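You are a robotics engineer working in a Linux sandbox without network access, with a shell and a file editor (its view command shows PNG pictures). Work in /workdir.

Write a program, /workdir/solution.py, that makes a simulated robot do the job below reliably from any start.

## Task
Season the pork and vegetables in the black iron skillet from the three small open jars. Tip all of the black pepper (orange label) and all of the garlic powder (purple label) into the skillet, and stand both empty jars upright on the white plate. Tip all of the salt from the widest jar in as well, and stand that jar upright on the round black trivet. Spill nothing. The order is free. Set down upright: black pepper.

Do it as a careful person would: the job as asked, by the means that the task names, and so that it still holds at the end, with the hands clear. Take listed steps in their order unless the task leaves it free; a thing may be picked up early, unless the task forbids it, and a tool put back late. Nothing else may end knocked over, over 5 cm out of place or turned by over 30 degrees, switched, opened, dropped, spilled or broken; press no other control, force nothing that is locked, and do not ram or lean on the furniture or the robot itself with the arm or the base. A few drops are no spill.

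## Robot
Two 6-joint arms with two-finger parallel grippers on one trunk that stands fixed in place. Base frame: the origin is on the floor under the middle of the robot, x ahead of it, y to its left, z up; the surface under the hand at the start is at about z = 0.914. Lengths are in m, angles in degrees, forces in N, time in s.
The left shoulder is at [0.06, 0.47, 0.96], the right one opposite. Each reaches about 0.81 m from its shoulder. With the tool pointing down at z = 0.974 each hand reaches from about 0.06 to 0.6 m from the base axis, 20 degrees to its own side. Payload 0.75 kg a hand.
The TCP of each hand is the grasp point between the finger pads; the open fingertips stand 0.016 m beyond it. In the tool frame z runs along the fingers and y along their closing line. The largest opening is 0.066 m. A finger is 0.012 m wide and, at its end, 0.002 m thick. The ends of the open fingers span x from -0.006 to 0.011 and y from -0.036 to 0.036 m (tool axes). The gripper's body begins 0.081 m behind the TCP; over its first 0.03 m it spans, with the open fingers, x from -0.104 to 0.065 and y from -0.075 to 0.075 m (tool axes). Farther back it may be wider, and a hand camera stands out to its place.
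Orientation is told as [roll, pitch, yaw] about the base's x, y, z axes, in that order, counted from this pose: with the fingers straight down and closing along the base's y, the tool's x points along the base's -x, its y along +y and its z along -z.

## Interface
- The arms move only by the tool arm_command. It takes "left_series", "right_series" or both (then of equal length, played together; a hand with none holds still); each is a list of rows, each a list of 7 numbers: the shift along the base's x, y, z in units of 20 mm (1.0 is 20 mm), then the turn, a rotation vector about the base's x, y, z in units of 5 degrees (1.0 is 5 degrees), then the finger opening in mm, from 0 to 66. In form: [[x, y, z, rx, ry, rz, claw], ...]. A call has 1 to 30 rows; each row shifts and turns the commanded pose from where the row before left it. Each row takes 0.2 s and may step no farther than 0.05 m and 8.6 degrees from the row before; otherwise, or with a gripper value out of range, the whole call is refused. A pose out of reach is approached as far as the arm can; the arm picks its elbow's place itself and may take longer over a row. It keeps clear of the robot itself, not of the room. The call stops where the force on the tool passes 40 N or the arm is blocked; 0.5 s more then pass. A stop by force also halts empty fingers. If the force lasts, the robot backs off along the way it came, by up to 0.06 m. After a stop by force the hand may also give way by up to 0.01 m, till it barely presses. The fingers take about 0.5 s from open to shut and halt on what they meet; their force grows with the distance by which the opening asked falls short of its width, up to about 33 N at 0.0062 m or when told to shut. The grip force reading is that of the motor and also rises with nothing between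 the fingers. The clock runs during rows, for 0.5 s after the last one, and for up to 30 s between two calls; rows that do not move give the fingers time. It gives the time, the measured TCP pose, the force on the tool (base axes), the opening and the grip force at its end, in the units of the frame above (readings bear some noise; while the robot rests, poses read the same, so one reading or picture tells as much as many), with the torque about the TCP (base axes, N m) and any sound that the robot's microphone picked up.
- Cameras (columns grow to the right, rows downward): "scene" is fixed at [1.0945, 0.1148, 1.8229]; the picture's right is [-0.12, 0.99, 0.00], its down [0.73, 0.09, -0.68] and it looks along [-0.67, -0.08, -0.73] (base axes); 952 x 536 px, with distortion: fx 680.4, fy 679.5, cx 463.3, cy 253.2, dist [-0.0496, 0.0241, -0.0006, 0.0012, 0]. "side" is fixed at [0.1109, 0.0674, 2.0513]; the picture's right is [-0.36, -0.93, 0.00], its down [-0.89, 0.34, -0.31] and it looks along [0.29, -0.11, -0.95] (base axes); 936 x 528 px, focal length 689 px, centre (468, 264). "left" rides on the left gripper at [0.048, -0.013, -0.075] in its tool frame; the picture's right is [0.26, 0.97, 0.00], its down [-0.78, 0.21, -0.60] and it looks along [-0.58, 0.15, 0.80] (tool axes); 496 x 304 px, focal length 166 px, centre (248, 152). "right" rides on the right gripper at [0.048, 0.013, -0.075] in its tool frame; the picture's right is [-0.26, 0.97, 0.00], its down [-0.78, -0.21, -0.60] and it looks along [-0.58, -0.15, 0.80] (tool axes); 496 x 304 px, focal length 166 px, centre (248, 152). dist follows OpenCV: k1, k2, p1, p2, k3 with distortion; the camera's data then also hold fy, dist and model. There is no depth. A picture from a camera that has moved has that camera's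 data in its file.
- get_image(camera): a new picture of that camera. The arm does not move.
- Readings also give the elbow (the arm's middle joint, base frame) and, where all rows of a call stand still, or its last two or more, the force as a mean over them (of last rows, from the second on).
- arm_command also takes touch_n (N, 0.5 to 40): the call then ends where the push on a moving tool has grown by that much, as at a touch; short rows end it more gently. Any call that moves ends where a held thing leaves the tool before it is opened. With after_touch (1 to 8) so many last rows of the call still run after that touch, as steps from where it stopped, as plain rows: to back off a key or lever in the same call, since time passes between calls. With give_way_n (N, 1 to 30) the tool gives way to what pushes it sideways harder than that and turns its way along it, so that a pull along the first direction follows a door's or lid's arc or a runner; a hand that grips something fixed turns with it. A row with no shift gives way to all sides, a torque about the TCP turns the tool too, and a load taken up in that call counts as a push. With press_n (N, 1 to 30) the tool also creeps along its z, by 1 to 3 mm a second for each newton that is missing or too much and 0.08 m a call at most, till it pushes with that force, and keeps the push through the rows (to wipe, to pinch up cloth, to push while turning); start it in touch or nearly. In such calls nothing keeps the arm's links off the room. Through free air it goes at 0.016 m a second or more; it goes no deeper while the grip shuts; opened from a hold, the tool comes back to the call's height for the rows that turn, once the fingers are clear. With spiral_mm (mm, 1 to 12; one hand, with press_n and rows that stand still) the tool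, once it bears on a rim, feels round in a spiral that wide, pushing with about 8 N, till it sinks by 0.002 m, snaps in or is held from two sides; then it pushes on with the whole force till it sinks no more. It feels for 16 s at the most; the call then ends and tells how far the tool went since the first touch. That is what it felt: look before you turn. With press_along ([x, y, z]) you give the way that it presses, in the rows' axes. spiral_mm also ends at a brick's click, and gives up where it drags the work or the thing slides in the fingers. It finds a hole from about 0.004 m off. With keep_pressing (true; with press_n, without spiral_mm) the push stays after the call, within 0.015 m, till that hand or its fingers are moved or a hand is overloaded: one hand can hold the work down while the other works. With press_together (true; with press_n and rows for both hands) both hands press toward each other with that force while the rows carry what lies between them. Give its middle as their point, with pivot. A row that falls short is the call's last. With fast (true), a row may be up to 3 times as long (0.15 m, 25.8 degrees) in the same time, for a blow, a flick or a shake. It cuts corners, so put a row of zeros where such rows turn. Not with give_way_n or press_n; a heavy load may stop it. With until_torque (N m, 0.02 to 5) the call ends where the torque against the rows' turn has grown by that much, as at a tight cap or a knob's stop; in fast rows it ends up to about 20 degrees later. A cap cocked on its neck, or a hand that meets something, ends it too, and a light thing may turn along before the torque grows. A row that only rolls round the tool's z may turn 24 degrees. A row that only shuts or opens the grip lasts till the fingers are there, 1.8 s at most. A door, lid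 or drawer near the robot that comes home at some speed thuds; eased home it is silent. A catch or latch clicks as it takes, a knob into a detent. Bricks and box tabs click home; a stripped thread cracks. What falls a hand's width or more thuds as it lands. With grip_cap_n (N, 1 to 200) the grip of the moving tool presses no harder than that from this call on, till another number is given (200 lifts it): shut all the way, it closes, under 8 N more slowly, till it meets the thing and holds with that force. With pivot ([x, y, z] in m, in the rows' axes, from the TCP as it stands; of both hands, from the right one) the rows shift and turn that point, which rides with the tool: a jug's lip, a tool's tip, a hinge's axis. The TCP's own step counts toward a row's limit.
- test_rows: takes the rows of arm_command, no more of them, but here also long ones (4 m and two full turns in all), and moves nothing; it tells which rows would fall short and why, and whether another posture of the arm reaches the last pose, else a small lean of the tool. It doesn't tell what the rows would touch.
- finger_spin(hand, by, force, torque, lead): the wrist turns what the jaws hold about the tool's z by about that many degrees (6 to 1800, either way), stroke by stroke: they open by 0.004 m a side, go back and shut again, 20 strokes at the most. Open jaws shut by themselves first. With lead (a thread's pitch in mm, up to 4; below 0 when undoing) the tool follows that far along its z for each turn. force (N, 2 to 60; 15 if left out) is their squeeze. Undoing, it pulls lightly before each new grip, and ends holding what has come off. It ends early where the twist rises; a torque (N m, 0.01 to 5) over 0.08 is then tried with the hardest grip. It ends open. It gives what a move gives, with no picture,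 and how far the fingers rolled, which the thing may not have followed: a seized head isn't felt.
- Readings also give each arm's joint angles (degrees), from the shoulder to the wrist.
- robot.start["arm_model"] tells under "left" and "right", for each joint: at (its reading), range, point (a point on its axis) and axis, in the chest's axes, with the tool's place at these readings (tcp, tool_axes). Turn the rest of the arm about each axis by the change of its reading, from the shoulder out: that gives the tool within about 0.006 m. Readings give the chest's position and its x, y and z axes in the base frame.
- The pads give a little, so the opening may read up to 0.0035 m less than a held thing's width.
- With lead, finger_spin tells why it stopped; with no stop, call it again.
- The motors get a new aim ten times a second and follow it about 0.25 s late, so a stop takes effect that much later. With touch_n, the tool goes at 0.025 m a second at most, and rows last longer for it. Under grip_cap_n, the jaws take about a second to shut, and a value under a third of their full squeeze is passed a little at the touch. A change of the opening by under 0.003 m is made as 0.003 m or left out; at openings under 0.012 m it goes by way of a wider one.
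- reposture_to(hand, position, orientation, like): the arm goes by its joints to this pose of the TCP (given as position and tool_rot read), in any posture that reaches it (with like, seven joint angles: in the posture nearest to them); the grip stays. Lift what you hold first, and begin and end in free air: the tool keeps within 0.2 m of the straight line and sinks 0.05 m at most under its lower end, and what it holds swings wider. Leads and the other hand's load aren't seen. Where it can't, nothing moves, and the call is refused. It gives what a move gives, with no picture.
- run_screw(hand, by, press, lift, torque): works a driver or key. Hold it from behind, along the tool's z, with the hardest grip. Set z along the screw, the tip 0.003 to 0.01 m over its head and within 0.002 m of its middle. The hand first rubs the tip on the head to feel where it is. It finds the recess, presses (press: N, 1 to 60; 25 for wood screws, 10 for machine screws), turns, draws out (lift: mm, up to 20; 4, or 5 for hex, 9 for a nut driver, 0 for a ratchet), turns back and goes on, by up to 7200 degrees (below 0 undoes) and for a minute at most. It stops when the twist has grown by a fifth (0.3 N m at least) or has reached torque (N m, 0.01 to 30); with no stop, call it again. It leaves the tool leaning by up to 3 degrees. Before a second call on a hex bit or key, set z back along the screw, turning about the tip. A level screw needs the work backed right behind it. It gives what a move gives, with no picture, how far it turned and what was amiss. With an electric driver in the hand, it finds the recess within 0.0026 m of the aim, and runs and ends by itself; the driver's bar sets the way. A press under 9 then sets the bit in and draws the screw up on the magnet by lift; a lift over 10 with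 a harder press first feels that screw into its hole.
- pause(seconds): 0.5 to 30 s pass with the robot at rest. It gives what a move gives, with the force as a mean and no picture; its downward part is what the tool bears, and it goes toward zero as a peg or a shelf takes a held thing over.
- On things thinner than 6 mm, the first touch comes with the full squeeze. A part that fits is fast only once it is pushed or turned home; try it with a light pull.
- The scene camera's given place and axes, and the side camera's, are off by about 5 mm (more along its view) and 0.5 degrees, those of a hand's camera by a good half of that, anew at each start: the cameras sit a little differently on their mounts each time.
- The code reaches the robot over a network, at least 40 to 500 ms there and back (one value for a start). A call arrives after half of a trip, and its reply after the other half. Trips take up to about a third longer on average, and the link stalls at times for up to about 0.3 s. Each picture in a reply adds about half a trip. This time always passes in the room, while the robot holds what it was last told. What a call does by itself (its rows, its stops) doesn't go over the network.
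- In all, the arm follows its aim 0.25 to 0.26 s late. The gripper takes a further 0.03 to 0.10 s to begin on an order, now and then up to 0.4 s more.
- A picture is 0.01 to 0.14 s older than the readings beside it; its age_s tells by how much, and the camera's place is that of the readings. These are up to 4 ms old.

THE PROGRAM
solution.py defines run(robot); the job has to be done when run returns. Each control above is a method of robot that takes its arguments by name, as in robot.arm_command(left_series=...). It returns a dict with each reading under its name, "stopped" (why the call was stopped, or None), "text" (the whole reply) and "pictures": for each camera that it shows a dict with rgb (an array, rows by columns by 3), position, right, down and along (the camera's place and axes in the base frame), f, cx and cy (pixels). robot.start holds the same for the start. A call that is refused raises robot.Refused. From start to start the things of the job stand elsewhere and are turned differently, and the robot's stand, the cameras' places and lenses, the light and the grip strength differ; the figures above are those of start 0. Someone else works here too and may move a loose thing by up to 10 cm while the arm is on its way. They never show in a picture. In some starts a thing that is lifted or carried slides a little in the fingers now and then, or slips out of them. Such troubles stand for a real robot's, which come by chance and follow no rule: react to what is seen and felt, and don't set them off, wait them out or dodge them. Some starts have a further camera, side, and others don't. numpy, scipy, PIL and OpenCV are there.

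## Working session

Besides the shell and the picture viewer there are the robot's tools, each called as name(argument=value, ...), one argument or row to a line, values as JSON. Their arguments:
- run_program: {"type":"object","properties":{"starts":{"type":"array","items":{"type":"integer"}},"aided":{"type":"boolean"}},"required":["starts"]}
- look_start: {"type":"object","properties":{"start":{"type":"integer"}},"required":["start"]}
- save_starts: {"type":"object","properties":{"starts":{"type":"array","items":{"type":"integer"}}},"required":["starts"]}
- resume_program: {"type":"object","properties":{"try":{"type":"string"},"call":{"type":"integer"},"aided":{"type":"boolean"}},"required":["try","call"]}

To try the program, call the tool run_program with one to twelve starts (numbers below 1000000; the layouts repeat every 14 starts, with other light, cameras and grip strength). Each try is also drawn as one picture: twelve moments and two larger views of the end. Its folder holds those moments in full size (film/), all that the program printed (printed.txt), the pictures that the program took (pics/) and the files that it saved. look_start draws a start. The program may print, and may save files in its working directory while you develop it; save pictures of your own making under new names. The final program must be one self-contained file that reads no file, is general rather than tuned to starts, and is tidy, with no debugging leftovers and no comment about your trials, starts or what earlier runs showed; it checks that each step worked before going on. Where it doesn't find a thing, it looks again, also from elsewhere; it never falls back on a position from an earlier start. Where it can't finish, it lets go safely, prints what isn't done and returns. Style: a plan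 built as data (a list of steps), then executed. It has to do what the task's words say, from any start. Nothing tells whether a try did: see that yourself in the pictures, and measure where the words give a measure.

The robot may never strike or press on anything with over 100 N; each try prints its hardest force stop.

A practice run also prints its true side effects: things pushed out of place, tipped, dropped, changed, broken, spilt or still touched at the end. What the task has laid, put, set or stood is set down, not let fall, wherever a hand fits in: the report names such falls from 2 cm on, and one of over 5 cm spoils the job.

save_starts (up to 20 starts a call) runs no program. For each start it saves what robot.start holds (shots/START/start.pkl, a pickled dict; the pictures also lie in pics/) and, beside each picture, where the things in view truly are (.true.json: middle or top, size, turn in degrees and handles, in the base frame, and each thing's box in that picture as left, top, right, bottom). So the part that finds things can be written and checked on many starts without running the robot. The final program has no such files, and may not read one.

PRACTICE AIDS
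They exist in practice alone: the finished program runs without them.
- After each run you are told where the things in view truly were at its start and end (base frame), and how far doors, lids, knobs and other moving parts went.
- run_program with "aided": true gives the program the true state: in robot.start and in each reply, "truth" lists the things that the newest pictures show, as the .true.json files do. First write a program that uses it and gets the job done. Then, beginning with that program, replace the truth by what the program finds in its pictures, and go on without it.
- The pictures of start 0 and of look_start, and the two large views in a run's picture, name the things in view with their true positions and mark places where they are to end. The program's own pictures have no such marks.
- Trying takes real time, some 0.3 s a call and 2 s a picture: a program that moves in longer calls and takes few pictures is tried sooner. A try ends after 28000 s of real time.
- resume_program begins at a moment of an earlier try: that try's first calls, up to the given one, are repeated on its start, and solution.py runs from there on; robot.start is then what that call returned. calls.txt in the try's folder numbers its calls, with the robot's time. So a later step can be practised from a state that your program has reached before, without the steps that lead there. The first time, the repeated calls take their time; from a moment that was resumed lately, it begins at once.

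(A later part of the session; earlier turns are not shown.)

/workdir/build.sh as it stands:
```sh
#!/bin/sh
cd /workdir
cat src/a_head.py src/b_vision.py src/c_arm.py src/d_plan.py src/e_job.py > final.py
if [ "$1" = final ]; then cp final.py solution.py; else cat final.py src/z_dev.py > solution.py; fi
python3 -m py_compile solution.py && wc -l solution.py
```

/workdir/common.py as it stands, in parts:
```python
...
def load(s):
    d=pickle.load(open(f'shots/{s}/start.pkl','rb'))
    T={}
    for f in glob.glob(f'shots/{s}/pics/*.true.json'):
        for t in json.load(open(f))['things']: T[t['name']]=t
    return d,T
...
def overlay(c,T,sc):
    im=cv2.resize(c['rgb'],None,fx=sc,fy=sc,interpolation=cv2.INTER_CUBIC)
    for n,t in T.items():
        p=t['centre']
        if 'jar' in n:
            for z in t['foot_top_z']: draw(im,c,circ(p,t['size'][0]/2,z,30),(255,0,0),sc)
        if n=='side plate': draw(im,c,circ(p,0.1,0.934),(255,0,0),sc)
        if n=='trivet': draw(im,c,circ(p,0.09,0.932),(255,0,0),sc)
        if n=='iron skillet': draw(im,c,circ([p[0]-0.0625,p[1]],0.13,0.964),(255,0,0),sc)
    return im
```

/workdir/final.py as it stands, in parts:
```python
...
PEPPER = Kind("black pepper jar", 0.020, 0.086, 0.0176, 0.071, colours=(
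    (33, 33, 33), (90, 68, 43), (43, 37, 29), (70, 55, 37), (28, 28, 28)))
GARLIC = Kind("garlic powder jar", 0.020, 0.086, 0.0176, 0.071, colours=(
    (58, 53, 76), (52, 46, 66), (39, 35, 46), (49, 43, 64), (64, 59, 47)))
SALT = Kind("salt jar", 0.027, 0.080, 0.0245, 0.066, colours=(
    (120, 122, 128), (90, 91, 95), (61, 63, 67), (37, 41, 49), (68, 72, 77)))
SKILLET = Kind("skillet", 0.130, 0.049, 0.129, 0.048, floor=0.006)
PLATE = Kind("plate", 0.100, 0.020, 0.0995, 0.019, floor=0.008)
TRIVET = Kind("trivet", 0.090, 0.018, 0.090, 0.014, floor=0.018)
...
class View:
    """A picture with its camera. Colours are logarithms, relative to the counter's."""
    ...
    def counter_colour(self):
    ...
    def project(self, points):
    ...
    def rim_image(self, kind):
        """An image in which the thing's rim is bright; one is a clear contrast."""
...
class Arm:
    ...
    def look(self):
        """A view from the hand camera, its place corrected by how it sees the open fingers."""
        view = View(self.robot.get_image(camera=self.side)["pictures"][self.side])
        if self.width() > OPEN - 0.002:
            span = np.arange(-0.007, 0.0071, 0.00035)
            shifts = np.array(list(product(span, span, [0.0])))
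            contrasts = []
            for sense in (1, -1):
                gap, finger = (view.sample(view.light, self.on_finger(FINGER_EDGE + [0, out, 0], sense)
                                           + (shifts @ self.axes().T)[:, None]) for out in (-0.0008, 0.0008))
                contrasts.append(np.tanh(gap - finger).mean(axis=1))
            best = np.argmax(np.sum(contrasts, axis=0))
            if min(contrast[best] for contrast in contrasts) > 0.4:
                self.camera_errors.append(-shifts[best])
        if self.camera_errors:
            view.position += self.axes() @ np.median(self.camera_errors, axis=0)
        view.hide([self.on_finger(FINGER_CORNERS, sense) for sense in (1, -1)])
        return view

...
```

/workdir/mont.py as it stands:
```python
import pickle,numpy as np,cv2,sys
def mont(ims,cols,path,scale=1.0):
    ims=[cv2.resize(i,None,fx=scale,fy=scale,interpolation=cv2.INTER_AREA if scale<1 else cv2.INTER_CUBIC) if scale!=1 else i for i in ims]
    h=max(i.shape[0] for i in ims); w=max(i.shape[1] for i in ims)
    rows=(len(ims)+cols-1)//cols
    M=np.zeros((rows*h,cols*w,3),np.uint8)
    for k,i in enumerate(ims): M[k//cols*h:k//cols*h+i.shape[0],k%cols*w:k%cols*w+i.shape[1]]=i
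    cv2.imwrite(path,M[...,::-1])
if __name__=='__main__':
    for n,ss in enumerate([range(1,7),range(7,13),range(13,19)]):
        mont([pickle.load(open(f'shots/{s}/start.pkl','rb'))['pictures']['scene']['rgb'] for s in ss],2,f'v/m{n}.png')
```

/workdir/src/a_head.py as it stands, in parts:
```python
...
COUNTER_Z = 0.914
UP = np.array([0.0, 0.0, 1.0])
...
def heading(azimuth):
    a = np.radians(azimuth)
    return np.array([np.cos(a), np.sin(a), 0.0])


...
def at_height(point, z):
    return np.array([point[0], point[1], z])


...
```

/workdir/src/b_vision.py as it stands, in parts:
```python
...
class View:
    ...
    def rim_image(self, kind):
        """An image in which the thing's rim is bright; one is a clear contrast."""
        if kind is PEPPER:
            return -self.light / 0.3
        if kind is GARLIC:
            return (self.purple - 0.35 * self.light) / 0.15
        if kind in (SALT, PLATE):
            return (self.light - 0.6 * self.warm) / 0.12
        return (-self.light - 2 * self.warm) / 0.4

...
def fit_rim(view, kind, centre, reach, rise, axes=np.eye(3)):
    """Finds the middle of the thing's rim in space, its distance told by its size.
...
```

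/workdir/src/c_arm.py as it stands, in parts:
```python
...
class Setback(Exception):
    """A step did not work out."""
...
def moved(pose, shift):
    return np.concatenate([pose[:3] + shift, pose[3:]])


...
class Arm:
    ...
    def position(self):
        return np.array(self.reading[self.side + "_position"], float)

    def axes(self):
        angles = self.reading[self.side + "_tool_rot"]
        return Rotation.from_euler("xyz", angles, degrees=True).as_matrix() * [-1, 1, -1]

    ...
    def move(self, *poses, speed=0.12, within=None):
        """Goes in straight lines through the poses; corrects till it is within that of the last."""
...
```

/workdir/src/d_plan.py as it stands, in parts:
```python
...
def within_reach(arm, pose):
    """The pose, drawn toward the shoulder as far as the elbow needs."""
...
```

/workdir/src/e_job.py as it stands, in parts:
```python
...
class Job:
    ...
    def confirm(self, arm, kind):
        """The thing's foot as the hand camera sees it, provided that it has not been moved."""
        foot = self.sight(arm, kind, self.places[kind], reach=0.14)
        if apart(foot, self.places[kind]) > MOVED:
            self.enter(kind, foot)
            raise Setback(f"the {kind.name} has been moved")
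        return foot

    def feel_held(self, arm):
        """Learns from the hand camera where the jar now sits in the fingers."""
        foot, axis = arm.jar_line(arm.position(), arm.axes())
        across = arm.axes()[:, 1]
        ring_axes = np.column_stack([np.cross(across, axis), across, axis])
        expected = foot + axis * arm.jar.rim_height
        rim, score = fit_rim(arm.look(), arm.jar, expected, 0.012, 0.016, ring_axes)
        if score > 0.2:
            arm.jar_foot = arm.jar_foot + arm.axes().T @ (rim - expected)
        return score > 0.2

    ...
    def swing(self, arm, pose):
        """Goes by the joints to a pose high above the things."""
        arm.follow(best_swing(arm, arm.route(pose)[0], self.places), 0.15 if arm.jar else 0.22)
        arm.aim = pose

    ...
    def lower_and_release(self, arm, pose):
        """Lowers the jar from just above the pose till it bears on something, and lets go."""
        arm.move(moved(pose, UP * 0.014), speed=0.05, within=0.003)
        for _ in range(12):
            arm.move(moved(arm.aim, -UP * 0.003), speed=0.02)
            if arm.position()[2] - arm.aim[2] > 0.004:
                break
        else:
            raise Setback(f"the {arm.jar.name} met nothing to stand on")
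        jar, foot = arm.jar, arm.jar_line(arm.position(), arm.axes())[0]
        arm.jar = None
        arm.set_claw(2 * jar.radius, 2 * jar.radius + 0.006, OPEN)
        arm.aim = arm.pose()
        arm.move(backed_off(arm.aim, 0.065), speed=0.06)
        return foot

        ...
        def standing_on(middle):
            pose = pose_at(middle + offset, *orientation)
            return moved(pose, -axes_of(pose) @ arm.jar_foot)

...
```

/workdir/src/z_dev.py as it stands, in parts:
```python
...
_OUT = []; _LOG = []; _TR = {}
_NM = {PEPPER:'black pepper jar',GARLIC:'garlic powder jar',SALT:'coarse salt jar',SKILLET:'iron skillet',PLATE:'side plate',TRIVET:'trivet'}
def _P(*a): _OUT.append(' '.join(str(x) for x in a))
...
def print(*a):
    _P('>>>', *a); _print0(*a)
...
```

```bash
cd /workdir; cut -c1-190 runs/006_start5/out.txt | head -150
```

```text
1 plan/need/update_map/fixed_views pic scene
2 plan/need/update_map/fixed_views pic side
3 take/need/update_map/fixed_views pic scene
4 take/need/update_map/fixed_views pic side
5 take/swing/follow t24.6 l 30 d [193.4 -82.7 -62.3] at [0.4897 0.3892 1.0925] F [-12.1, 1.7, -4.3] w 0.066 
6 take/swing/follow t29.6 l 19 d [ 80.  -26.7 -25.8] at [0.5706 0.3618 1.0665] F [-10.7, 0.8, -3.1] w 0.066 
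7 take/confirm/sight/look pic left
      locate black pepper jar [0.6089 0.351  0.914 ] err [ 1. -0.  0.]
      fit black pepper jar s0.37 shift [ 0.3 -0.  -4. ] err [ 1.2 -0.  -4. ]
8 take/move/follow t35.6 l 6 d [ -6.   17.3 -59.9] at [0.5671 0.3755 1.0114] F [3.6, 0.5, 6.7] w 0.066 
9 take/sight/look pic left
      fit black pepper jar s0.43 shift [-0.2 -1.8  0. ] err [ 1.  -1.8 -4. ]
10 take/move/follow t38.0 l 2 d [ 19.1 -11.7  -5.2] at [0.5819 0.368  0.9988] F [-15.7, 1.7, -0.3] w 0.066 
11 take/sight/look pic left
      fit black pepper jar s0.48 shift [ 0.1  0.2 -0.4] err [ 1.2 -1.6 -4.4]
12 take/move/follow t41.1 l 6 d [ 28.5 -19.8 -35. ] at [0.6098 0.348  0.9627] F [-16.9, 2.3, 0.6] w 0.066 
13 take/sight/look pic left
      fit black pepper jar s0.44 shift [ 0.1 -1.1 -2.2] err [ 1.3 -2.6 -6.7]
14 take/set_claw t44.5 l 5 d [0. 0. 0.] at [0.6111 0.3479 0.9632] F [-8.6, 2.3, 1.3] w 0.036 
15 take/rise/move/follow t48.1 l 13 d [ -4.1   0.6 131.8] at [0.6157 0.347  1.0712] F [-1.2, 1.6, -10.6] w 0.036 
      TRUE black pepper jar [0.612, 0.35, 1.065] tilt 1
16 take/feel_held/look pic left
      fit black pepper jar s0.45 shift [-2.4  2.   6.7] err [-0.1 -0.1  0. ]
17 tip/need/update_map/fixed_views pic scene
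18 tip/need/update_map/fixed_views pic side
19 tip/swing/follow t57.6 l 22 d [-130.7 -369.1  -18.4] at [ 0.4804 -0.0213  1.0748] F [-19.1, 20.7, -11.0] w 0.036 
      TRUE black pepper jar [0.479, -0.015, 1.069] tilt 1
20 tip/confirm/sight/look pic left
      locate skillet [ 0.512  -0.0507  0.914 ] err [ 2. -1.  0.]
      fit skillet s0.73 shift [ 0.1 -0.3  0.4] err [ 1.6 -1.   0.4]
21 tip/move/follow t62.9 l 15 d [ 74.3 -37.1   0.2] at [ 0.5539 -0.0593  1.0714] F [-18.8, 16.1, -2.3] w 0.036 
      TRUE black pepper jar [0.562, -0.055, 1.07] tilt 65
22 tip/move/follow t68.1 l 21 d [-17.9 -30.   -5.6] at [ 0.5392 -0.0891  1.0722] F [2.5, -2.9, 4.6] w 0.036 
      TRUE black pepper jar [0.544, -0.085, 1.084] tilt 146
      TRUE black pepper jar [0.543, -0.086, 1.082] tilt 146
24 tip/move/follow t78.1 l 30 d [-51.7  71.9  37.6] at [ 0.4916 -0.0217  1.0819] F [9.1, -8.0, -2.8] w 0.0363 
      TRUE black pepper jar [0.492, -0.015, 1.077] tilt 5
25 tip/move/follow t79.3 l 1 d [-6.2  1.1 -0.1] at [ 0.484  -0.0196  1.0867] F [-5.9, 6.8, -10.6] w 0.0363 
      TRUE black pepper jar [0.483, -0.013, 1.082] tilt 4
26 stand/need/update_map/fixed_views pic scene
27 stand/need/update_map/fixed_views pic side
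28 stand/swing/follow t88.8 l 23 d [-21.6 209.3 -25.6] at [0.4603 0.1903 1.0743] F [15.6, -8.5, 4.8] w 0.036 
      TRUE black pepper jar [0.459, 0.195, 1.069] tilt 0
29 stand/feel_held/look pic left
      TRUE black pepper jar [0.458, 0.196, 1.068] tilt 0
      fit black pepper jar s0.75 shift [ 0.2  0.5 -1.3] err [ 0.1 -1.  -1.2]
30 stand/confirm/sight/look pic left
      locate plate [0.4441 0.2338 0.914 ] err [2. 1. 0.]
      fit plate s0.52 shift [ -9.7   6.5 -16.9] err [ -7.6   7.2 -16.9]
31 stand/move/follow t93.3 l 9 d [ -3.5  13.2 -84.1] at [0.4522 0.2047 1.0078] F [2.1, -1.5, 7.2] w 0.036 
      TRUE black pepper jar [0.451, 0.209, 1.002] tilt 0
32 stand/sight/look pic left
      fit plate s0.73 shift [ 8.8 -7.  16.9] err [1.2 0.3 0. ]
33 stand/lower_and_release/move/follow t96.1 l 4 d [ 14.5 -11.  -13.9] at [0.4636 0.1978 0.9859] F [-11.6, 7.3, 0.3] w 0.0363 
      TRUE black pepper jar [0.462, 0.202, 0.98] tilt 0
34 stand/lower_and_release/move/follow t97.7 l 3 d [-3.3  3.5 -9.4] at [0.4629 0.1974 0.9823] F [2.7, -1.7, 5.6] w 0.0363 
      TRUE black pepper jar [0.461, 0.201, 0.977] tilt 0
35 stand/lower_and_release/move/follow t99.0 l 2 d [ 2.5 -2.4  2.3] at [0.4634 0.198  0.9796] F [-11.3, 6.2, -2.6] w 0.0363 
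      TRUE black pepper jar [0.462, 0.202, 0.974] tilt 0
36 stand/lower_and_release/move/follow t100.4 l 2 d [-2.1  2.  -6.6] at [0.4642 0.1971 0.979 ] F [0.0, -1.6, 4.6] w 0.0363 
      TRUE black pepper jar [0.463, 0.201, 0.973] tilt 0
37 stand/lower_and_release/move/follow t101.9 l 2 d [-1.9 -1.3 -4.4] at [0.4632 0.1976 0.9752] F [3.8, 0.8, 6.2] w 0.0363 
      TRUE black pepper jar [0.462, 0.202, 0.97] tilt 0
38 stand/lower_and_release/move/follow t103.1 l 1 d [ 0.3 -0.2 -3.7] at [0.4638 0.1971 0.9721] F [3.1, -0.4, 7.5] w 0.0363 
      TRUE black pepper jar [0.462, 0.201, 0.967] tilt 0
39 stand/lower_and_release/move/follow t104.3 l 1 d [-0.3  0.3 -3.6] at [0.4633 0.1975 0.969 ] F [3.4, 0.3, 6.3] w 0.036 
      TRUE black pepper jar [0.462, 0.202, 0.964] tilt 0
40 stand/lower_and_release/move/follow t105.7 l 2 d [ 1.3  1.6 -3.5] at [0.464  0.1976 0.9686] F [-1.1, 1.0, 7.8] w 0.0363 
41 stand/lower_and_release/move/follow t107.0 l 2 d [-0.6 -0.1 -6. ] at [0.4646 0.1968 0.9685] F [-2.8, 1.6, 11.4] w 0.0363 
42 stand/lower_and_release/set_claw t110.3 l 5 d [0. 0. 0.] at [0.4645 0.1964 0.9686] F [1.5, -0.2, 1.3] w 0.066 
43 stand/lower_and_release/move/follow t113.1 l 9 d [-29.5  37.8  61.2] at [0.4374 0.234  1.0086] F [14.1, -7.3, -1.2] w 0.066 
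44 stand/sight/look pic left
      fit black pepper jar s0.66 shift [-0.9 -0.5  0.9] err [-1.2 -0.5 -1.2]
45 stand/rise/move/follow t116.9 l 9 d [-18.1  27.7  73.5] at [0.4181 0.2628 1.0768] F [0.8, -0.2, -11.0] w 0.066 
46 take/need/update_map/fixed_views pic scene
47 take/need/update_map/fixed_views pic side
      locate black pepper jar [0.4649 0.1852 0.922 ] err [  2. -16.   2.]
48 take/swing/follow t126.5 l 23 d [ 173.9 -108.6  -20.8] at [0.5915 0.1555 1.0642] F [-26.5, 9.3, -8.9] w 0.066 
49 take/confirm/sight/look pic left
      locate garlic powder jar [0.6112 0.1203 0.914 ] err [-1.  0.  0.]
      fit garlic powder jar s0.05 shift [-2.6 12.5  7.1] err [-3.4 12.8  7.1]
>>> take garlic powder jar: the hand camera does not see the garlic powder jar where it was
50 recover/set_claw t132.1 l 3 d [0. 0. 0.] at [0.592  0.1549 1.0653] F [-17.9, 6.7, -5.2] w 0.066 
51 take/need/update_map/fixed_views pic scene
52 take/need/update_map/fixed_views pic side
      locate black pepper jar [0.4635 0.1831 0.922 ] err [  0. -18.   2.]
53 take/swing/follow t137.1 l 3 d [-4.7  5.8 31.9] at [0.5911 0.1575 1.0702] F [-3.3, -0.6, -10.1] w 0.066 
54 take/confirm/sight/look pic left
      locate garlic powder jar [0.6114 0.1201 0.914 ] err [-1.  0.  0.]
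      fit garlic powder jar s0.05 shift [-3.3 13.6  9.8] err [-3.9 13.7  9.8]
>>> take garlic powder jar: the hand camera does not see the garlic powder jar where it was
55 recover/set_claw t142.9 l 3 d [0. 0. 0.] at [0.5912 0.1582 1.0741] F [4.8, -1.9, -5.1] w 0.066 
56 take/need/update_map/fixed_views pic scene
57 take/need/update_map/fixed_views pic side
      locate black pepper jar [0.4642 0.1837 0.922 ] err [  1. -17.   2.]
58 take/swing/follow t148.7 l 3 d [-3.7 -3.7 -5.9] at [0.5888 0.1568 1.0697] F [29.0, -10.4, 8.1] w 0.066 
59 take/confirm/sight/look pic left
      locate garlic powder jar [0.6116 0.12   0.914 ] err [-0. -0.  0.]
      fit garlic powder jar s0.05 shift [-3.1 13.   8.9] err [-3.5 12.9  8.9]
>>> take garlic powder jar: the hand camera does not see the garlic powder jar where it was
60 recover/set_claw t154.1 l 3 d [0. 0. 0.] at [0.5882 0.1566 1.0703] F [21.4, -7.7, 4.9] w 0.066 
61 take/need/update_map/fixed_views pic scene
62 take/need/update_map/fixed_views pic side
      locate black pepper jar [0.4634 0.1837 0.922 ] err [  0. -17.   2.]
63 take/swing/follow t159.8 l 3 d [  8.6   1.  -11.1] at [0.5901 0.1567 1.0786] F [-25.9, 9.2, -10.2] w 0.066 
64 take/confirm/sight/look pic left
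      locate garlic powder jar [0.6118 0.12   0.914 ] err [-0. -0.  0.]
      fit garlic powder jar s0.05 shift [-3.6 13.8 12. ] err [-3.8 13.8 12. ]
>>> take garlic powder jar: the hand camera does not see the garlic powder jar where it was
65 recover/set_claw t165.3 l 3 d [0. 0. 0.] at [0.5909 0.1567 1.0794] F [-17.0, 5.7, -4.7] w 0.066 
66 take/need/update_map/fixed_views pic scene
67 take/need/update_map/fixed_views pic side
      locate black pepper jar [0.464  0.1841 0.922 ] err [  1. -17.   2.]
68 take/swing/follow t170.9 l 3 d [-1.9 -2.2 -4.8] at [0.5912 0.157  1.0787] F [3.2, -0.7, 5.1] w 0.066 
69 take/confirm/sight/look pic left
      locate garlic powder jar [0.612  0.1199 0.914 ] err [ 0. -0.  0.]
      fit garlic powder jar s0.05 shift [-3.5 14.  12.9] err [-3.5 13.9 12.9]
>>> take garlic powder jar: the hand camera does not see the garlic powder jar where it was
70 recover/set_claw t176.7 l 3 d [0. 0. 0.] at [0.5907 0.1567 1.0767] F [-2.9, 0.8, 1.3] w 0.066 
71 take/need/update_map/fixed_views pic scene
72 take/need/update_map/fixed_views pic side
      locate black pepper jar [0.4633 0.1845 0.922 ] err [  0. -16.   2.]
73 take/swing/follow t182.2 l 3 d [-0.  -0.2 -1.6] at [0.5897 0.1567 1.0748] F [-9.1, 3.0, -1.2] w 0.066 
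74 take/confirm/sight/look pic left
      locate garlic powder jar [0.6122 0.1197 0.914 ] err [ 0. -0.  0.]
      fit garlic powder jar s0.05 shift [-3.8 14.4 12.4] err [-3.6 14.  12.4]
>>> take garlic powder jar: the hand camera does not see the garlic powder jar where it was
75 recover/set_claw t187.8 l 3 d [0. 0. 0.] at [0.5898 0.1566 1.0737] F [-6.9, 2.0, -0.4] w 0.066 
76 withdraw/park/follow t194.8 l 30 d [-188.9  248.    84.1] at [0.4085 0.4016 1.1563] F [15.8, -2.7, 9.6] w 0.066 
77 withdraw/park/follow t199.0 l 16 d [-107.5   68.5    9.6] at [0.2992 0.471  1.1708] F [13.8, -0.9, 10.4] w 0.066 
78 take/need/update_map/fixed_views pic scene
79 take/need/update_map/fixed_views pic side
80 take/swing/follow t210.0 r 30 d [255.  109.6 -77. ] at [ 0.5509 -0.3599  1.0782] F [-13.4, -0.2, -2.9] w 0.066 
81 take/swing/follow t212.8 r 9 d [ 40.4  11.7 -17.4] at [ 0.5928 -0.3479  1.0586] F [-18.1, -0.1, -4.1] w 0.066 
82 take/confirm/sight/look pic right
      locate salt jar [ 0.6136 -0.3052  0.914 ] err [2. 1. 0.]
      fit salt jar s0.68 shift [ 0.8 -1.2  5.8] err [ 2.4 -0.4  5.8]
83 take/move/follow t219.9 r 5 d [ -6.2   0.3 -46.4] at [ 0.5887 -0.3469  1.0135] F [7.3, 0.0, 5.2] w 0.066 
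84 take/move/follow t221.5 r 2 d [ 4.1 -1.1 29.8] at [ 0.5936 -0.3478  1.0212] F [-0.2, 1.2, -7.8] w 0.066 
85 take/sight/look pic right
      fit salt jar s0.68 shift [ 0.1 -3.2  0.4] err [ 2.5 -3.6  6.2]
86 take/move/follow t224.1 r 3 d [  6.5  13.4 -34.7] at [ 0.5983 -0.3374  1.0122] F [1.4, -1.8, 6.5] w 0.066 
87 take/move/follow t225.2 r 1 d [-0.9 -0.1 -9. ] at [ 0.5986 -0.3372  1.0046] F [1.4, -1.1, 5.5] w 0.066 
88 take/sight/look pic right
      fit salt jar s0.66 shift [ 0.1  0.5 -1.8] err [ 2.6 -3.1  4.4]
89 take/move/follow t228.4 r 6 d [ 17.5  30.4 -36. ] at [ 0.6117 -0.3073  0.9635] F [-18.4, -3.3, -0.8] w 0.066 
90 take/move/follow t229.7 r 1 d [ 4.1 -0.6  4.8] at [ 0.6166 -0.3065  0.9683] F [-19.9, -0.8, -1.2] w 0.066 
91 take/sight/look pic right
      fit salt jar s0.65 shift [-1.   0.  -2.2] err [ 1.6 -3.1  2.2]
92 take/set_claw t233.3 r 5 d [0. 0. 0.] at [ 0.6174 -0.3064  0.9687] F [-17.3, -1.4, 0.1] w 0.0501 
```

```bash
cd /workdir; cat > lib.py <<'E'
from common import *
import os,sys,time
exec(open('final.py').read())
NM={PEPPER:'black pepper jar',GARLIC:'garlic powder jar',SALT:'coarse salt jar',SKILLET:'iron skillet',PLATE:'side plate',TRIVET:'trivet'}
def LOG(d): return pickle.load(open(glob.glob(f'runs/{d}*/log.pkl')[0],'rb'))
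def pic(L,i): return list(L[i][1]['pictures'].values())[0]
def gray(a,k=100,o=128): return np.repeat(np.clip(a*k+o,0,255).astype(np.uint8)[...,None],3,2)
E
python3 - <<'E'
from lib import *
L=LOG('006')
c=pic(L,49); v=View(c)
u=v.project(np.array([0.612,0.12,0.97])).astype(int); sl=(slice(u[1]-45,u[1]+45),slice(u[0]-45,u[0]+45))
print(v.counter_colour())
ims=[c['rgb'][sl],gray(v.rim_image(GARLIC),50)[sl],gray(v.purple,400)[sl],gray(-v.warm,300)[sl]]
mont(ims,4,'v/a.png',3)
E
```

```text
[159.7002 164.0625 160.1924]
```

View /workdir/v/a.png

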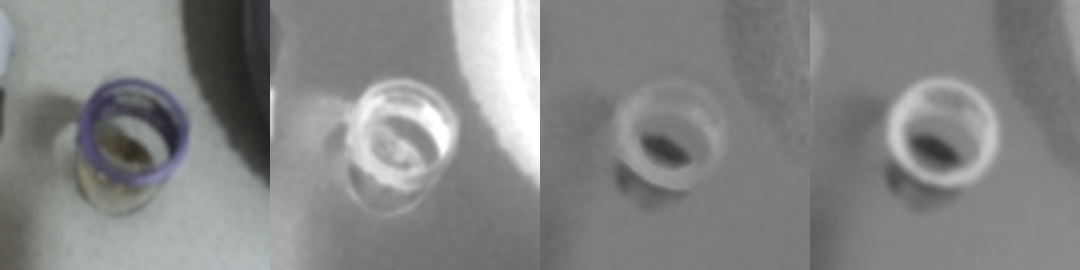

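```bash
cd /workdir; sed -i 's|return (self.purple - 0.35 \* self.light) / 0.15|return (self.purple - self.warm) / 0.1|' src/b_vision.py; ./build.sh; cut -c1-190 runs/006_start5/out.txt | sed -n '151,230p'; python3 - <<'E'
from lib import *
L=LOG('006')
print(fit_rim(View(pic(L,49)),GARLIC,np.array([0.612,0.12,0.985]),0.016,0.016))
ims=[]
for i in(30,32):
    c=pic(L,i); v=View(c); ims+=[c['rgb'],gray(v.rim_image(PLATE),25)]
mont(ims,2,'v/a.png',1)
E
```

```text
1112 solution.py
      TRUE coarse salt jar [0.614, -0.307, 0.954] tilt 0
93 take/rise/move/follow t236.8 r 12 d [ -2.7  -0.6 119.2] at [ 0.6203 -0.3064  1.0672] F [-6.7, -1.2, -8.8] w 0.0501 
      TRUE coarse salt jar [0.618, -0.309, 1.052] tilt 1
94 take/feel_held/look pic right
      fit salt jar s0.46 shift [ 0.1  4.8 -5.8] err [ 0.5  3.9 -3. ]
95 tip/need/update_map/fixed_views pic scene
96 tip/need/update_map/fixed_views pic side
      locate black pepper jar [0.4635 0.1852 0.922 ] err [  0. -16.   2.]
97 tip/swing/follow t244.6 r 15 d [-108.2  249.9  -13.7] at [ 0.5096 -0.0583  1.0765] F [2.6, 0.9, 5.8] w 0.0501 
      TRUE coarse salt jar [0.509, -0.065, 1.061] tilt 2
98 tip/confirm/sight/look pic right
      locate skillet [ 0.508  -0.0372  0.914 ] err [-2. 13.  0.]
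      fit skillet s0.77 shift [-2.1 -0.2  6.7] err [-4.6 12.6  6.7]
99 tip/move/follow t249.8 r 15 d [47.9 16.1 14.7] at [ 0.5601 -0.0356  1.0654] F [16.2, 10.7, -1.5] w 0.0501 
      TRUE coarse salt jar [0.569, -0.033, 1.057] tilt 64
100 tip/move/follow t251.3 r 2 d [-4.8 -1.6 16.1] at [ 0.56   -0.0394  1.0753] F [20.8, 13.5, -2.9] w 0.0501 
      TRUE coarse salt jar [0.569, -0.037, 1.067] tilt 67
101 tip/move/follow t255.9 r 18 d [-17.9  27.6 -23.8] at [ 0.5361 -0.0141  1.0816] F [2.6, 1.0, 5.3] w 0.0501 
      TRUE coarse salt jar [0.536, -0.007, 1.096] tilt 145
103 tip/move/follow t266.0 r 30 d [-15.6 -34.6  25.8] at [ 0.5241 -0.0467  1.0789] F [-0.7, -1.1, -9.8] w 0.0501 
      TRUE coarse salt jar [0.526, -0.054, 1.063] tilt 10
104 tip/move/follow t267.5 r 2 d [-12.9  -0.4  -0.2] at [ 0.5111 -0.0475  1.0771] F [0.1, -0.7, -9.7] w 0.0501 
      TRUE coarse salt jar [0.511, -0.055, 1.062] tilt 5
105 stand/need/update_map/fixed_views pic scene
106 stand/need/update_map/fixed_views pic side
107 stand/swing/follow t275.8 r 19 d [ -37.4 -287.8    2.5] at [ 0.473  -0.3355  1.0999] F [16.1, 3.4, 4.6] w 0.0501 
      TRUE coarse salt jar [0.47, -0.337, 1.084] tilt 0
108 stand/feel_held/look pic right
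      fit salt jar s0.73 shift [-1.9 -4.5  6.6] err [-0.3 -1.2  5.3]
109 stand/confirm/sight/look pic right
      locate trivet [ 0.4739 -0.3325  0.914 ] err [ 4. -2.  0.]
      fit trivet s0.47 shift [-1.9  9.5  4. ] err [2. 7. 4.]
110 stand/move/follow t280.3 r 9 d [  4.4  17.  -97. ] at [ 0.4726 -0.3222  1.0178] F [0.8, -0.9, 6.4] w 0.0501 
      TRUE coarse salt jar [0.469, -0.322, 1.002] tilt 0
111 stand/sight/look pic right
      fit trivet s0.81 shift [-0.3 -4.7  2.2] err [1.7 2.3 6.2]
112 stand/lower_and_release/move/follow t283.0 r 4 d [  2.4  -4.7 -20.2] at [ 0.4738 -0.3229  0.9982] F [0.3, 0.5, 6.1] w 0.0501 
      TRUE coarse salt jar [0.469, -0.322, 0.983] tilt 0
113 stand/lower_and_release/move/follow t284.4 r 2 d [ 1.  -2.2 -3.6] at [ 0.4742 -0.3258  0.9942] F [-2.9, -0.7, 1.8] w 0.0501 
      TRUE coarse salt jar [0.47, -0.324, 0.979] tilt 0
114 stand/lower_and_release/move/follow t285.6 r 1 d [ 0.   2.4 -2.6] at [ 0.4756 -0.3257  0.9908] F [0.0, -2.1, 5.4] w 0.0501 
      TRUE coarse salt jar [0.472, -0.324, 0.976] tilt 0
115 stand/lower_and_release/move/follow t286.8 r 1 d [-0.8  0.6 -2.2] at [ 0.475  -0.3256  0.9889] F [2.2, -1.0, 5.7] w 0.0501 
      TRUE coarse salt jar [0.471, -0.324, 0.974] tilt 0
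116 stand/lower_and_release/move/follow t288.1 r 1 d [-0.2  0.5 -3.3] at [ 0.475  -0.3242  0.9868] F [2.2, -1.5, 7.1] w 0.0501 
      TRUE coarse salt jar [0.471, -0.323, 0.972] tilt 0
117 stand/lower_and_release/move/follow t289.5 r 2 d [ 0.4 -2.6 -4.2] at [ 0.4755 -0.324   0.9867] F [3.0, 1.4, 10.3] w 0.0501 
118 stand/lower_and_release/set_claw t292.0 r 5 d [0. 0. 0.] at [ 0.4746 -0.3263  0.9809] F [-1.7, 0.4, 2.9] w 0.066 
119 stand/lower_and_release/move/follow t294.9 r 9 d [-38.9 -27.9  59.7] at [ 0.4395 -0.3533  1.032 ] F [14.4, 3.4, -0.6] w 0.066 
120 stand/sight/look pic right
      fit salt jar s0.97 shift [1.1 0.3 2.7] err [ 2.  -3.9  5.7]
121 stand/rise/move/follow t298.3 r 7 d [-25.7 -21.4  50.2] at [ 0.4122 -0.3744  1.078 ] F [3.3, 2.2, -9.0] w 0.066 
122 withdraw/park/follow t305.3 r 30 d [-70.2 -60.8  36.5] at [ 0.3395 -0.4352  1.1254] F [-10.6, 1.9, -10.7] w 0.066 
123 withdraw/park/follow t309.4 r 15 d [-36.6 -34.4  32.2] at [ 0.3033 -0.4707  1.1585] F [-9.4, -0.7, -10.8] w 0.066 
>>> Not done: the garlic powder jar is not emptied; the garlic powder jar does not stand on the plate
cpu 71.00672442300001
(array([0.6141, 0.1209, 0.977 ]), 0.4418575366338094)
```

View /workdir/v/a.png

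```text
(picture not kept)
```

```bash
cd /workdir; ls src runs; grep -n "standing_on" src/e_job.py; grep -n "purple - self.warm" src/b_vision.py
```

```text
runs:
003_start5
004_start3
004_start4
005_start5
006_start5

src:
a_head.py
b_vision.py
c_arm.py
d_plan.py
e_job.py
z_dev.py
204:        def standing_on(middle):
208:        self.swing(arm, within_reach(arm, moved(standing_on(self.places[dish]), UP * 0.1)))
211:        arm.move(moved(standing_on(at_height(middle, COUNTER_Z)), UP * 0.035), speed=0.08, within=0.005)
213:        foot = self.lower_and_release(arm, standing_on(middle))
77:            return (self.purple - self.warm) / 0.1
```

```bash
cd /workdir; python3 - <<'E'
s=open('src/e_job.py').read()
s=s.replace('''        arm.move(moved(pose, UP * 0.014), speed=0.05, within=0.003)
        for _ in range(12):
            arm.move(moved(arm.aim, -UP * 0.003), speed=0.02)
            if arm.position()[2] - arm.aim[2] > 0.004:
                break
        else:
            raise Setback(f"the {arm.jar.name} met nothing to stand on")
''','''        arm.move(moved(pose, UP * 0.016), speed=0.05, within=0.004)
        heights = [arm.position()[2]]
        while len(heights) < 3 or heights[-3] - heights[-1] > 0.0015 or heights[-1] < arm.aim[2] + 0.004:
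            if arm.aim[2] < pose[2] - 0.03:
                raise Setback(f"the {arm.jar.name} met nothing to stand on")
            arm.move(moved(arm.aim, -UP * 0.0025), speed=0.02)
            heights.append(arm.position()[2])
''')
s=s.replace('''        self.swing(arm, within_reach(arm, moved(standing_on(self.places[dish]), UP * 0.1)))
        self.feel_held(arm)
        middle = self.confirm(arm, dish)
        arm.move(moved(standing_on(at_height(middle, COUNTER_Z)), UP * 0.035), speed=0.08, within=0.005)
''','''        lookout = moved(standing_on(self.places[dish]), UP * 0.11 - 0.08 * heading(orientation[0]))
        self.swing(arm, within_reach(arm, lookout))
        self.feel_held(arm)
        middle = self.confirm(arm, dish)
        pose = standing_on(at_height(middle, COUNTER_Z))
        arm.move(within_reach(arm, moved(pose, UP * 0.1)), moved(pose, UP * 0.038), speed=0.08, within=0.006)
''')
s=s.replace("arm.jar_foot = arm.jar_foot + arm.axes().T @ (rim - expected)","arm.jar_foot = arm.jar_foot + arm.axes().T @ (rim - expected) * [1, 0, 1]")
open('src/e_job.py','w').write(s)
E
./build.sh
cat > summ.py <<'E'
import sys,glob,re
for d in sorted(sum([glob.glob(f'runs/{a}*') for a in sys.argv[1:]],[])):
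    t=open(d+'/out.txt').read().split('\n')
    fits={}
    for l in t:
        m=re.match(r'\s+fit (\w+).* s(-?[\d.]+) shift',l)
        if m: fits.setdefault(m[1],[]).append(float(m[2]))
    print(d,{k:min(v) for k,v in fits.items()},t[-2])
    for i,l in enumerate(t):
        if l.startswith('>>>') or 'SOUND' in l or 'Error' in l: print('    ',i,l[:170])
E
```

```text
1114 solution.py
```

run_program(
  starts=[0,1,2,3,4,8],
  aided=true,
)

```text
start 0: the program ran to its end; ended at 286 s after 133 calls; force stops 0; side effects: none; picture: runs/007_start0/film.png
truly, at the start (base frame, m): coarse salt jar middle [0.543, -0.256, 0.954], turned -42.0 degrees; iron skillet middle [0.523, 0.0, 0.945], turned 0.0 degrees; trivet middle [0.377, -0.278, 0.923], turned 102.0 degrees; garlic powder jar middle [0.481, 0.166, 0.957], turned -177.0 degrees; side plate middle [0.389, 0.339, 0.924], turned -99.0 degrees; black pepper jar middle [0.557, 0.309, 0.957], turned -144.0 degrees; rice glass middle [0.44, -0.75, 0.96], turned -90.0 degrees; oven mode dial middle [0.267, -0.63, 0.812], turned to 0.0 degrees (shut 0.0, open 270.0); rear left burner knob middle [0.619, -0.493, 0.925], turned to 0.0 degrees (shut 0.0, open 150.0); front left burner knob middle [0.619, -0.593, 0.925], turned to 0.0 degrees (shut 0.0, open 150.0)
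truly, at the end (base frame, m): coarse salt jar middle [0.38, -0.268, 0.972], turned -40.0 degrees; iron skillet middle [0.523, 0.0, 0.945], turned 0.0 degrees; trivet middle [0.377, -0.278, 0.923], turned 102.0 degrees; garlic powder jar middle [0.375, 0.368, 0.963], turned -148.0 degrees; side plate middle [0.389, 0.339, 0.924], turned -99.0 degrees; black pepper jar middle [0.393, 0.304, 0.963], turned -138.0 degrees; rice glass middle [0.44, -0.75, 0.96], turned -90.0 degrees; oven mode dial middle [0.267, -0.63, 0.812], turned to 0.0 degrees (shut 0.0, open 270.0); rear left burner knob middle [0.619, -0.493, 0.925], turned to 0.0 degrees (shut 0.0, open 150.0); front left burner knob middle [0.619, -0.593, 0.925], turned to 0.0 degrees (shut 0.0, open 150.0)
truly, parts that move: oven mode dial turns from 0 (shut) to 270 (open) degrees: 0 at the start, 0 to 0 on the way, 0 at the end; rear left burner knob turns from 0 (shut) to 150 (open) degrees: 0 at the start, 0 to 0 on the way, 0 at the end; front left burner knob turns from 0 (shut) to 150 (open) degrees: 0 at the start, 0 to 0 on the way, 0 at the end; pepper mill crank turns from 0 (shut) to 360 (open) degrees: 0 at the start, 0 to 0 on the way, 0 at the end; top drawer slides from 0 (shut) to 475 (open) mm: 0 at the start, 0 to 0 on the way, 0 at the end
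All three jars are emptied and stand in place.

start 1: the program ran to its end; ended at 776 s after 264 calls; force stops 0; side effects: salt jar tipped; carrot was pushed out of place; pork was pushed out of place; salt jar was dropped, not set down; picture: runs/007_start1/film.png
truly, at the start (base frame, m): coarse salt jar middle [0.706, -0.247, 0.954], turned 25.0 degrees; iron skillet middle [0.673, 0.05, 0.945], turned 0.0 degrees; trivet middle [0.545, -0.298, 0.923], turned -97.0 degrees; garlic powder jar middle [0.698, 0.223, 0.957], turned -155.0 degrees; side plate middle [0.547, 0.311, 0.924], turned -4.0 degrees; black pepper jar middle [0.694, 0.401, 0.957], turned 158.0 degrees; oven mode dial middle [0.417, -0.58, 0.812], turned to 0.0 degrees (shut 0.0, open 270.0); carrot slice middle [0.56, 0.05, 0.925], turned -90.0 degrees; rice glass middle [0.59, -0.7, 0.96], turned -90.0 degrees; smoked pork chunk middle [0.609, 0.097, 0.928], turned -90.0 degrees; smoked pork chunk middle [0.571, -0.001, 0.928], turned -90.0 degrees
truly, at the end (base frame, m): coarse salt jar middle [0.568, 0.04, 0.947], turned -37.0 degrees; iron skillet middle [0.673, 0.05, 0.945], turned 0.0 degrees; trivet middle [0.545, -0.298, 0.923], turned -97.0 degrees; garlic powder jar middle [0.584, 0.317, 0.963], turned -152.0 degrees; side plate middle [0.547, 0.311, 0.924], turned -4.0 degrees; black pepper jar middle [0.52, 0.33, 0.963], turned 152.0 degrees; carrot slice middle [0.531, 0.112, 0.925], turned -93.0 degrees; oven mode dial middle [0.417, -0.58, 0.812], turned to 0.0 degrees (shut 0.0, open 270.0); rice glass middle [0.59, -0.7, 0.96], turned -90.0 degrees; smoked pork chunk middle [0.609, 0.097, 0.928], turned -90.0 degrees
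truly, parts that move: oven mode dial turns from 0 (shut) to 270 (open) degrees: 0 at the start, 0 to 0 on the way, 0 at the end; rear left burner knob turns from 0 (shut) to 150 (open) degrees: 0 at the start, 0 to 0 on the way, 0 at the end; front left burner knob turns from 0 (shut) to 150 (open) degrees: 0 at the start, 0 to 0 on the way, 0 at the end; pepper mill crank turns from 0 (shut) to 360 (open) degrees: 0 at the start, 0 to 0 on the way, 0 at the end; top drawer slides from 0 (shut) to 475 (open) mm: 0 at the start, 0 to 0 on the way, 0 at the end
tip salt jar: the salt jar slipped out of the fingers
take salt jar: not found: salt jar
take salt jar: not found: salt jar
take salt jar: not found: salt jar
take salt jar: not found: salt jar
take salt jar: not found: salt jar
Not done: the salt jar is not emptied; the salt jar does not stand on the trivet

start 2: the program ran to its end; ended at 316 s after 144 calls; force stops 0; side effects: none; picture: runs/007_start2/film.png
truly, at the start (base frame, m): coarse salt jar middle [0.65, -0.267, 0.954], turned -102.0 degrees; iron skillet middle [0.623, 0.0, 0.945], turned 0.0 degrees; trivet middle [0.489, -0.276, 0.923], turned 77.0 degrees; garlic powder jar middle [0.654, 0.277, 0.957], turned 4.0 degrees; side plate middle [0.504, 0.274, 0.924], turned 83.0 degrees; black pepper jar middle [0.638, 0.452, 0.957], turned 164.0 degrees; oven mode dial middle [0.367, -0.63, 0.812], turned to 0.0 degrees (shut 0.0, open 270.0); carrot slice middle [0.51, 0.0, 0.925], turned -90.0 degrees; smoked pork chunk middle [0.559, 0.047, 0.928], turned -90.0 degrees; rice glass middle [0.54, -0.75, 0.96], turned -90.0 degrees; smoked pork chunk middle [0.521, -0.051, 0.928], turned -90.0 degrees
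truly, at the end (base frame, m): coarse salt jar middle [0.493, -0.289, 0.972], turned -113.0 degrees; iron skillet middle [0.623, 0.0, 0.945], turned 0.0 degrees; trivet middle [0.489, -0.276, 0.923], turned 77.0 degrees; garlic powder jar middle [0.505, 0.305, 0.963], turned 9.0 degrees; side plate middle [0.504, 0.274, 0.924], turned 83.0 degrees; black pepper jar middle [0.522, 0.238, 0.963], turned 139.0 degrees; oven mode dial middle [0.367, -0.63, 0.812], turned to 0.0 degrees (shut 0.0, open 270.0); carrot slice middle [0.51, 0.0, 0.925], turned -90.0 degrees; smoked pork chunk middle [0.559, 0.047, 0.928], turned -90.0 degrees; rice glass middle [0.54, -0.75, 0.96], turned -90.0 degrees; smoked pork chunk middle [0.521, -0.051, 0.928], turned -90.0 degrees
truly, parts that move: oven mode dial turns from 0 (shut) to 270 (open) degrees: 0 at the start, 0 to 0 on the way, 0 at the end; top drawer slides from 0 (shut) to 475 (open) mm: 0 at the start, 0 to 0 on the way, 0 at the end; rear left burner knob turns from 0 (shut) to 150 (open) degrees: 0 at the start, 0 to 0 on the way, 0 at the end; pepper mill crank turns from 0 (shut) to 360 (open) degrees: 0 at the start, 0 to 0 on the way, 0 at the end; front left burner knob turns from 0 (shut) to 150 (open) degrees: 0 at the start, 0 to 0 on the way, 0 at the end
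All three jars are emptied and stand in place.

start 3: the program ran to its end; ended at 305 s after 153 calls; force stops 0; side effects: none; picture: runs/007_start3/film.png
truly, at the start (base frame, m): coarse salt jar middle [0.651, -0.351, 0.954], turned 149.0 degrees; iron skillet middle [0.623, -0.05, 0.945], turned 0.0 degrees; trivet middle [0.5, -0.31, 0.923], turned -90.0 degrees; garlic powder jar middle [0.659, 0.227, 0.957], turned 180.0 degrees; side plate middle [0.499, 0.216, 0.924], turned 84.0 degrees; black pepper jar middle [0.65, 0.345, 0.957], turned -80.0 degrees; oven mode dial middle [0.367, -0.68, 0.812], turned to 0.0 degrees (shut 0.0, open 270.0)
truly, at the end (base frame, m): coarse salt jar middle [0.505, -0.308, 0.972], turned 153.0 degrees; iron skillet middle [0.623, -0.05, 0.945], turned 0.0 degrees; trivet middle [0.5, -0.31, 0.923], turned -90.0 degrees; garlic powder jar middle [0.484, 0.255, 0.963], turned -178.0 degrees; side plate middle [0.499, 0.216, 0.924], turned 83.0 degrees; black pepper jar middle [0.521, 0.191, 0.963], turned -100.0 degrees; oven mode dial middle [0.367, -0.68, 0.812], turned to 0.0 degrees (shut 0.0, open 270.0)
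truly, parts that move: oven mode dial turns from 0 (shut) to 270 (open) degrees: 0 at the start, 0 to 0 on the way, 0 at the end; rear left burner knob turns from 0 (shut) to 150 (open) degrees: 0 at the start, 0 to 0 on the way, 0 at the end; top drawer slides from 0 (shut) to 475 (open) mm: 0 at the start, 0 to 0 on the way, 0 at the end; pepper mill crank turns from 0 (shut) to 360 (open) degrees: 0 at the start, 0 to 0 on the way, 0 at the end; front left burner knob turns from 0 (shut) to 150 (open) degrees: 0 at the start, 0 to 0 on the way, 0 at the end
take salt jar: the salt jar slipped out of the fingers
All three jars are emptied and stand in place.

start 4: the program ran to its end; ended at 338 s after 144 calls; force stops 0; side effects: none; picture: runs/007_start4/film.png
truly, at the start (base frame, m): coarse salt jar middle [0.608, -0.2, 0.954], turned 32.0 degrees; iron skillet middle [0.623, 0.0, 0.945], turned 0.0 degrees; trivet middle [0.546, -0.358, 0.923], turned -171.0 degrees; garlic powder jar middle [0.653, 0.185, 0.957], turned 59.0 degrees; side plate middle [0.505, 0.26, 0.924], turned -90.0 degrees; black pepper jar middle [0.661, 0.302, 0.957], turned -105.0 degrees; oven mode dial middle [0.367, -0.63, 0.812], turned to 0.0 degrees (shut 0.0, open 270.0); rice glass middle [0.54, -0.75, 0.96], turned -90.0 degrees
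truly, at the end (base frame, m): coarse salt jar middle [0.548, -0.349, 0.972], turned 19.0 degrees; iron skillet middle [0.623, 0.0, 0.945], turned 0.0 degrees; trivet middle [0.546, -0.358, 0.923], turned -171.0 degrees; garlic powder jar middle [0.495, 0.289, 0.963], turned 61.0 degrees; side plate middle [0.505, 0.26, 0.924], turned -90.0 degrees; black pepper jar middle [0.513, 0.222, 0.963], turned -119.0 degrees; oven mode dial middle [0.367, -0.63, 0.812], turned to 0.0 degrees (shut 0.0, open 270.0); rice glass middle [0.54, -0.75, 0.96], turned -90.0 degrees
truly, parts that move: oven mode dial turns from 0 (shut) to 270 (open) degrees: 0 at the start, 0 to 0 on the way, 0 at the end; top drawer slides from 0 (shut) to 475 (open) mm: 0 at the start, 0 to 0 on the way, 0 at the end; rear left burner knob turns from 0 (shut) to 150 (open) degrees: 0 at the start, 0 to 0 on the way, 0 at the end; pepper mill crank turns from 0 (shut) to 360 (open) degrees: 0 at the start, 0 to 0 on the way, 0 at the end; front left burner knob turns from 0 (shut) to 150 (open) degrees: 0 at the start, 0 to 0 on the way, 0 at the end
All three jars are emptied and stand in place.

start 8: the program ran to its end; ended at 323 s after 159 calls; force stops 0; side effects: none; picture: runs/007_start8/film.png
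truly, at the start (base frame, m): coarse salt jar middle [0.537, -0.173, 0.954], turned 85.0 degrees; iron skillet middle [0.573, 0.0, 0.945], turned 0.0 degrees; trivet middle [0.464, -0.366, 0.923], turned 89.0 degrees; garlic powder jar middle [0.611, 0.202, 0.957], turned -140.0 degrees; side plate middle [0.444, 0.307, 0.924], turned -78.0 degrees; black pepper jar middle [0.6, 0.289, 0.957], turned -165.0 degrees; oven mode dial middle [0.317, -0.63, 0.812], turned to 0.0 degrees (shut 0.0, open 270.0); rice glass middle [0.49, -0.75, 0.96], turned -90.0 degrees; rear left burner knob middle [0.669, -0.493, 0.925], turned to 0.0 degrees (shut 0.0, open 150.0)
truly, at the end (base frame, m): coarse salt jar middle [0.464, -0.371, 0.972], turned 46.0 degrees; iron skillet middle [0.573, 0.0, 0.945], turned 0.0 degrees; trivet middle [0.464, -0.366, 0.923], turned 89.0 degrees; garlic powder jar middle [0.415, 0.311, 0.963], turned -146.0 degrees; side plate middle [0.444, 0.307, 0.924], turned -78.0 degrees; black pepper jar middle [0.487, 0.313, 0.963], turned -154.0 degrees; oven mode dial middle [0.317, -0.63, 0.812], turned to 0.0 degrees (shut 0.0, open 270.0); rice glass middle [0.49, -0.75, 0.96], turned -90.0 degrees; rear left burner knob middle [0.669, -0.493, 0.925], turned to 0.0 degrees (shut 0.0, open 150.0); front left burner knob middle [0.669, -0.593, 0.925], turned to 0.0 degrees (shut 0.0, open 150.0)
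truly, parts that move: oven mode dial turns from 0 (shut) to 270 (open) degrees: 0 at the start, 0 to 0 on the way, 0 at the end; rear left burner knob turns from 0 (shut) to 150 (open) degrees: 0 at the start, 0 to 0 on the way, 0 at the end; top drawer slides from 0 (shut) to 475 (open) mm: 0 at the start, 0 to 0 on the way, 0 at the end; pepper mill crank turns from 0 (shut) to 360 (open) degrees: 0 at the start, 0 to 0 on the way, 0 at the end; front left burner knob turns from 0 (shut) to 150 (open) degrees: 0 at the start, 0 to 0 on the way, 0 at the end
take salt jar: the salt jar slipped out of the fingers
stand salt jar: the hand camera does not see the trivet where it was
All three jars are emptied and stand in place.
```

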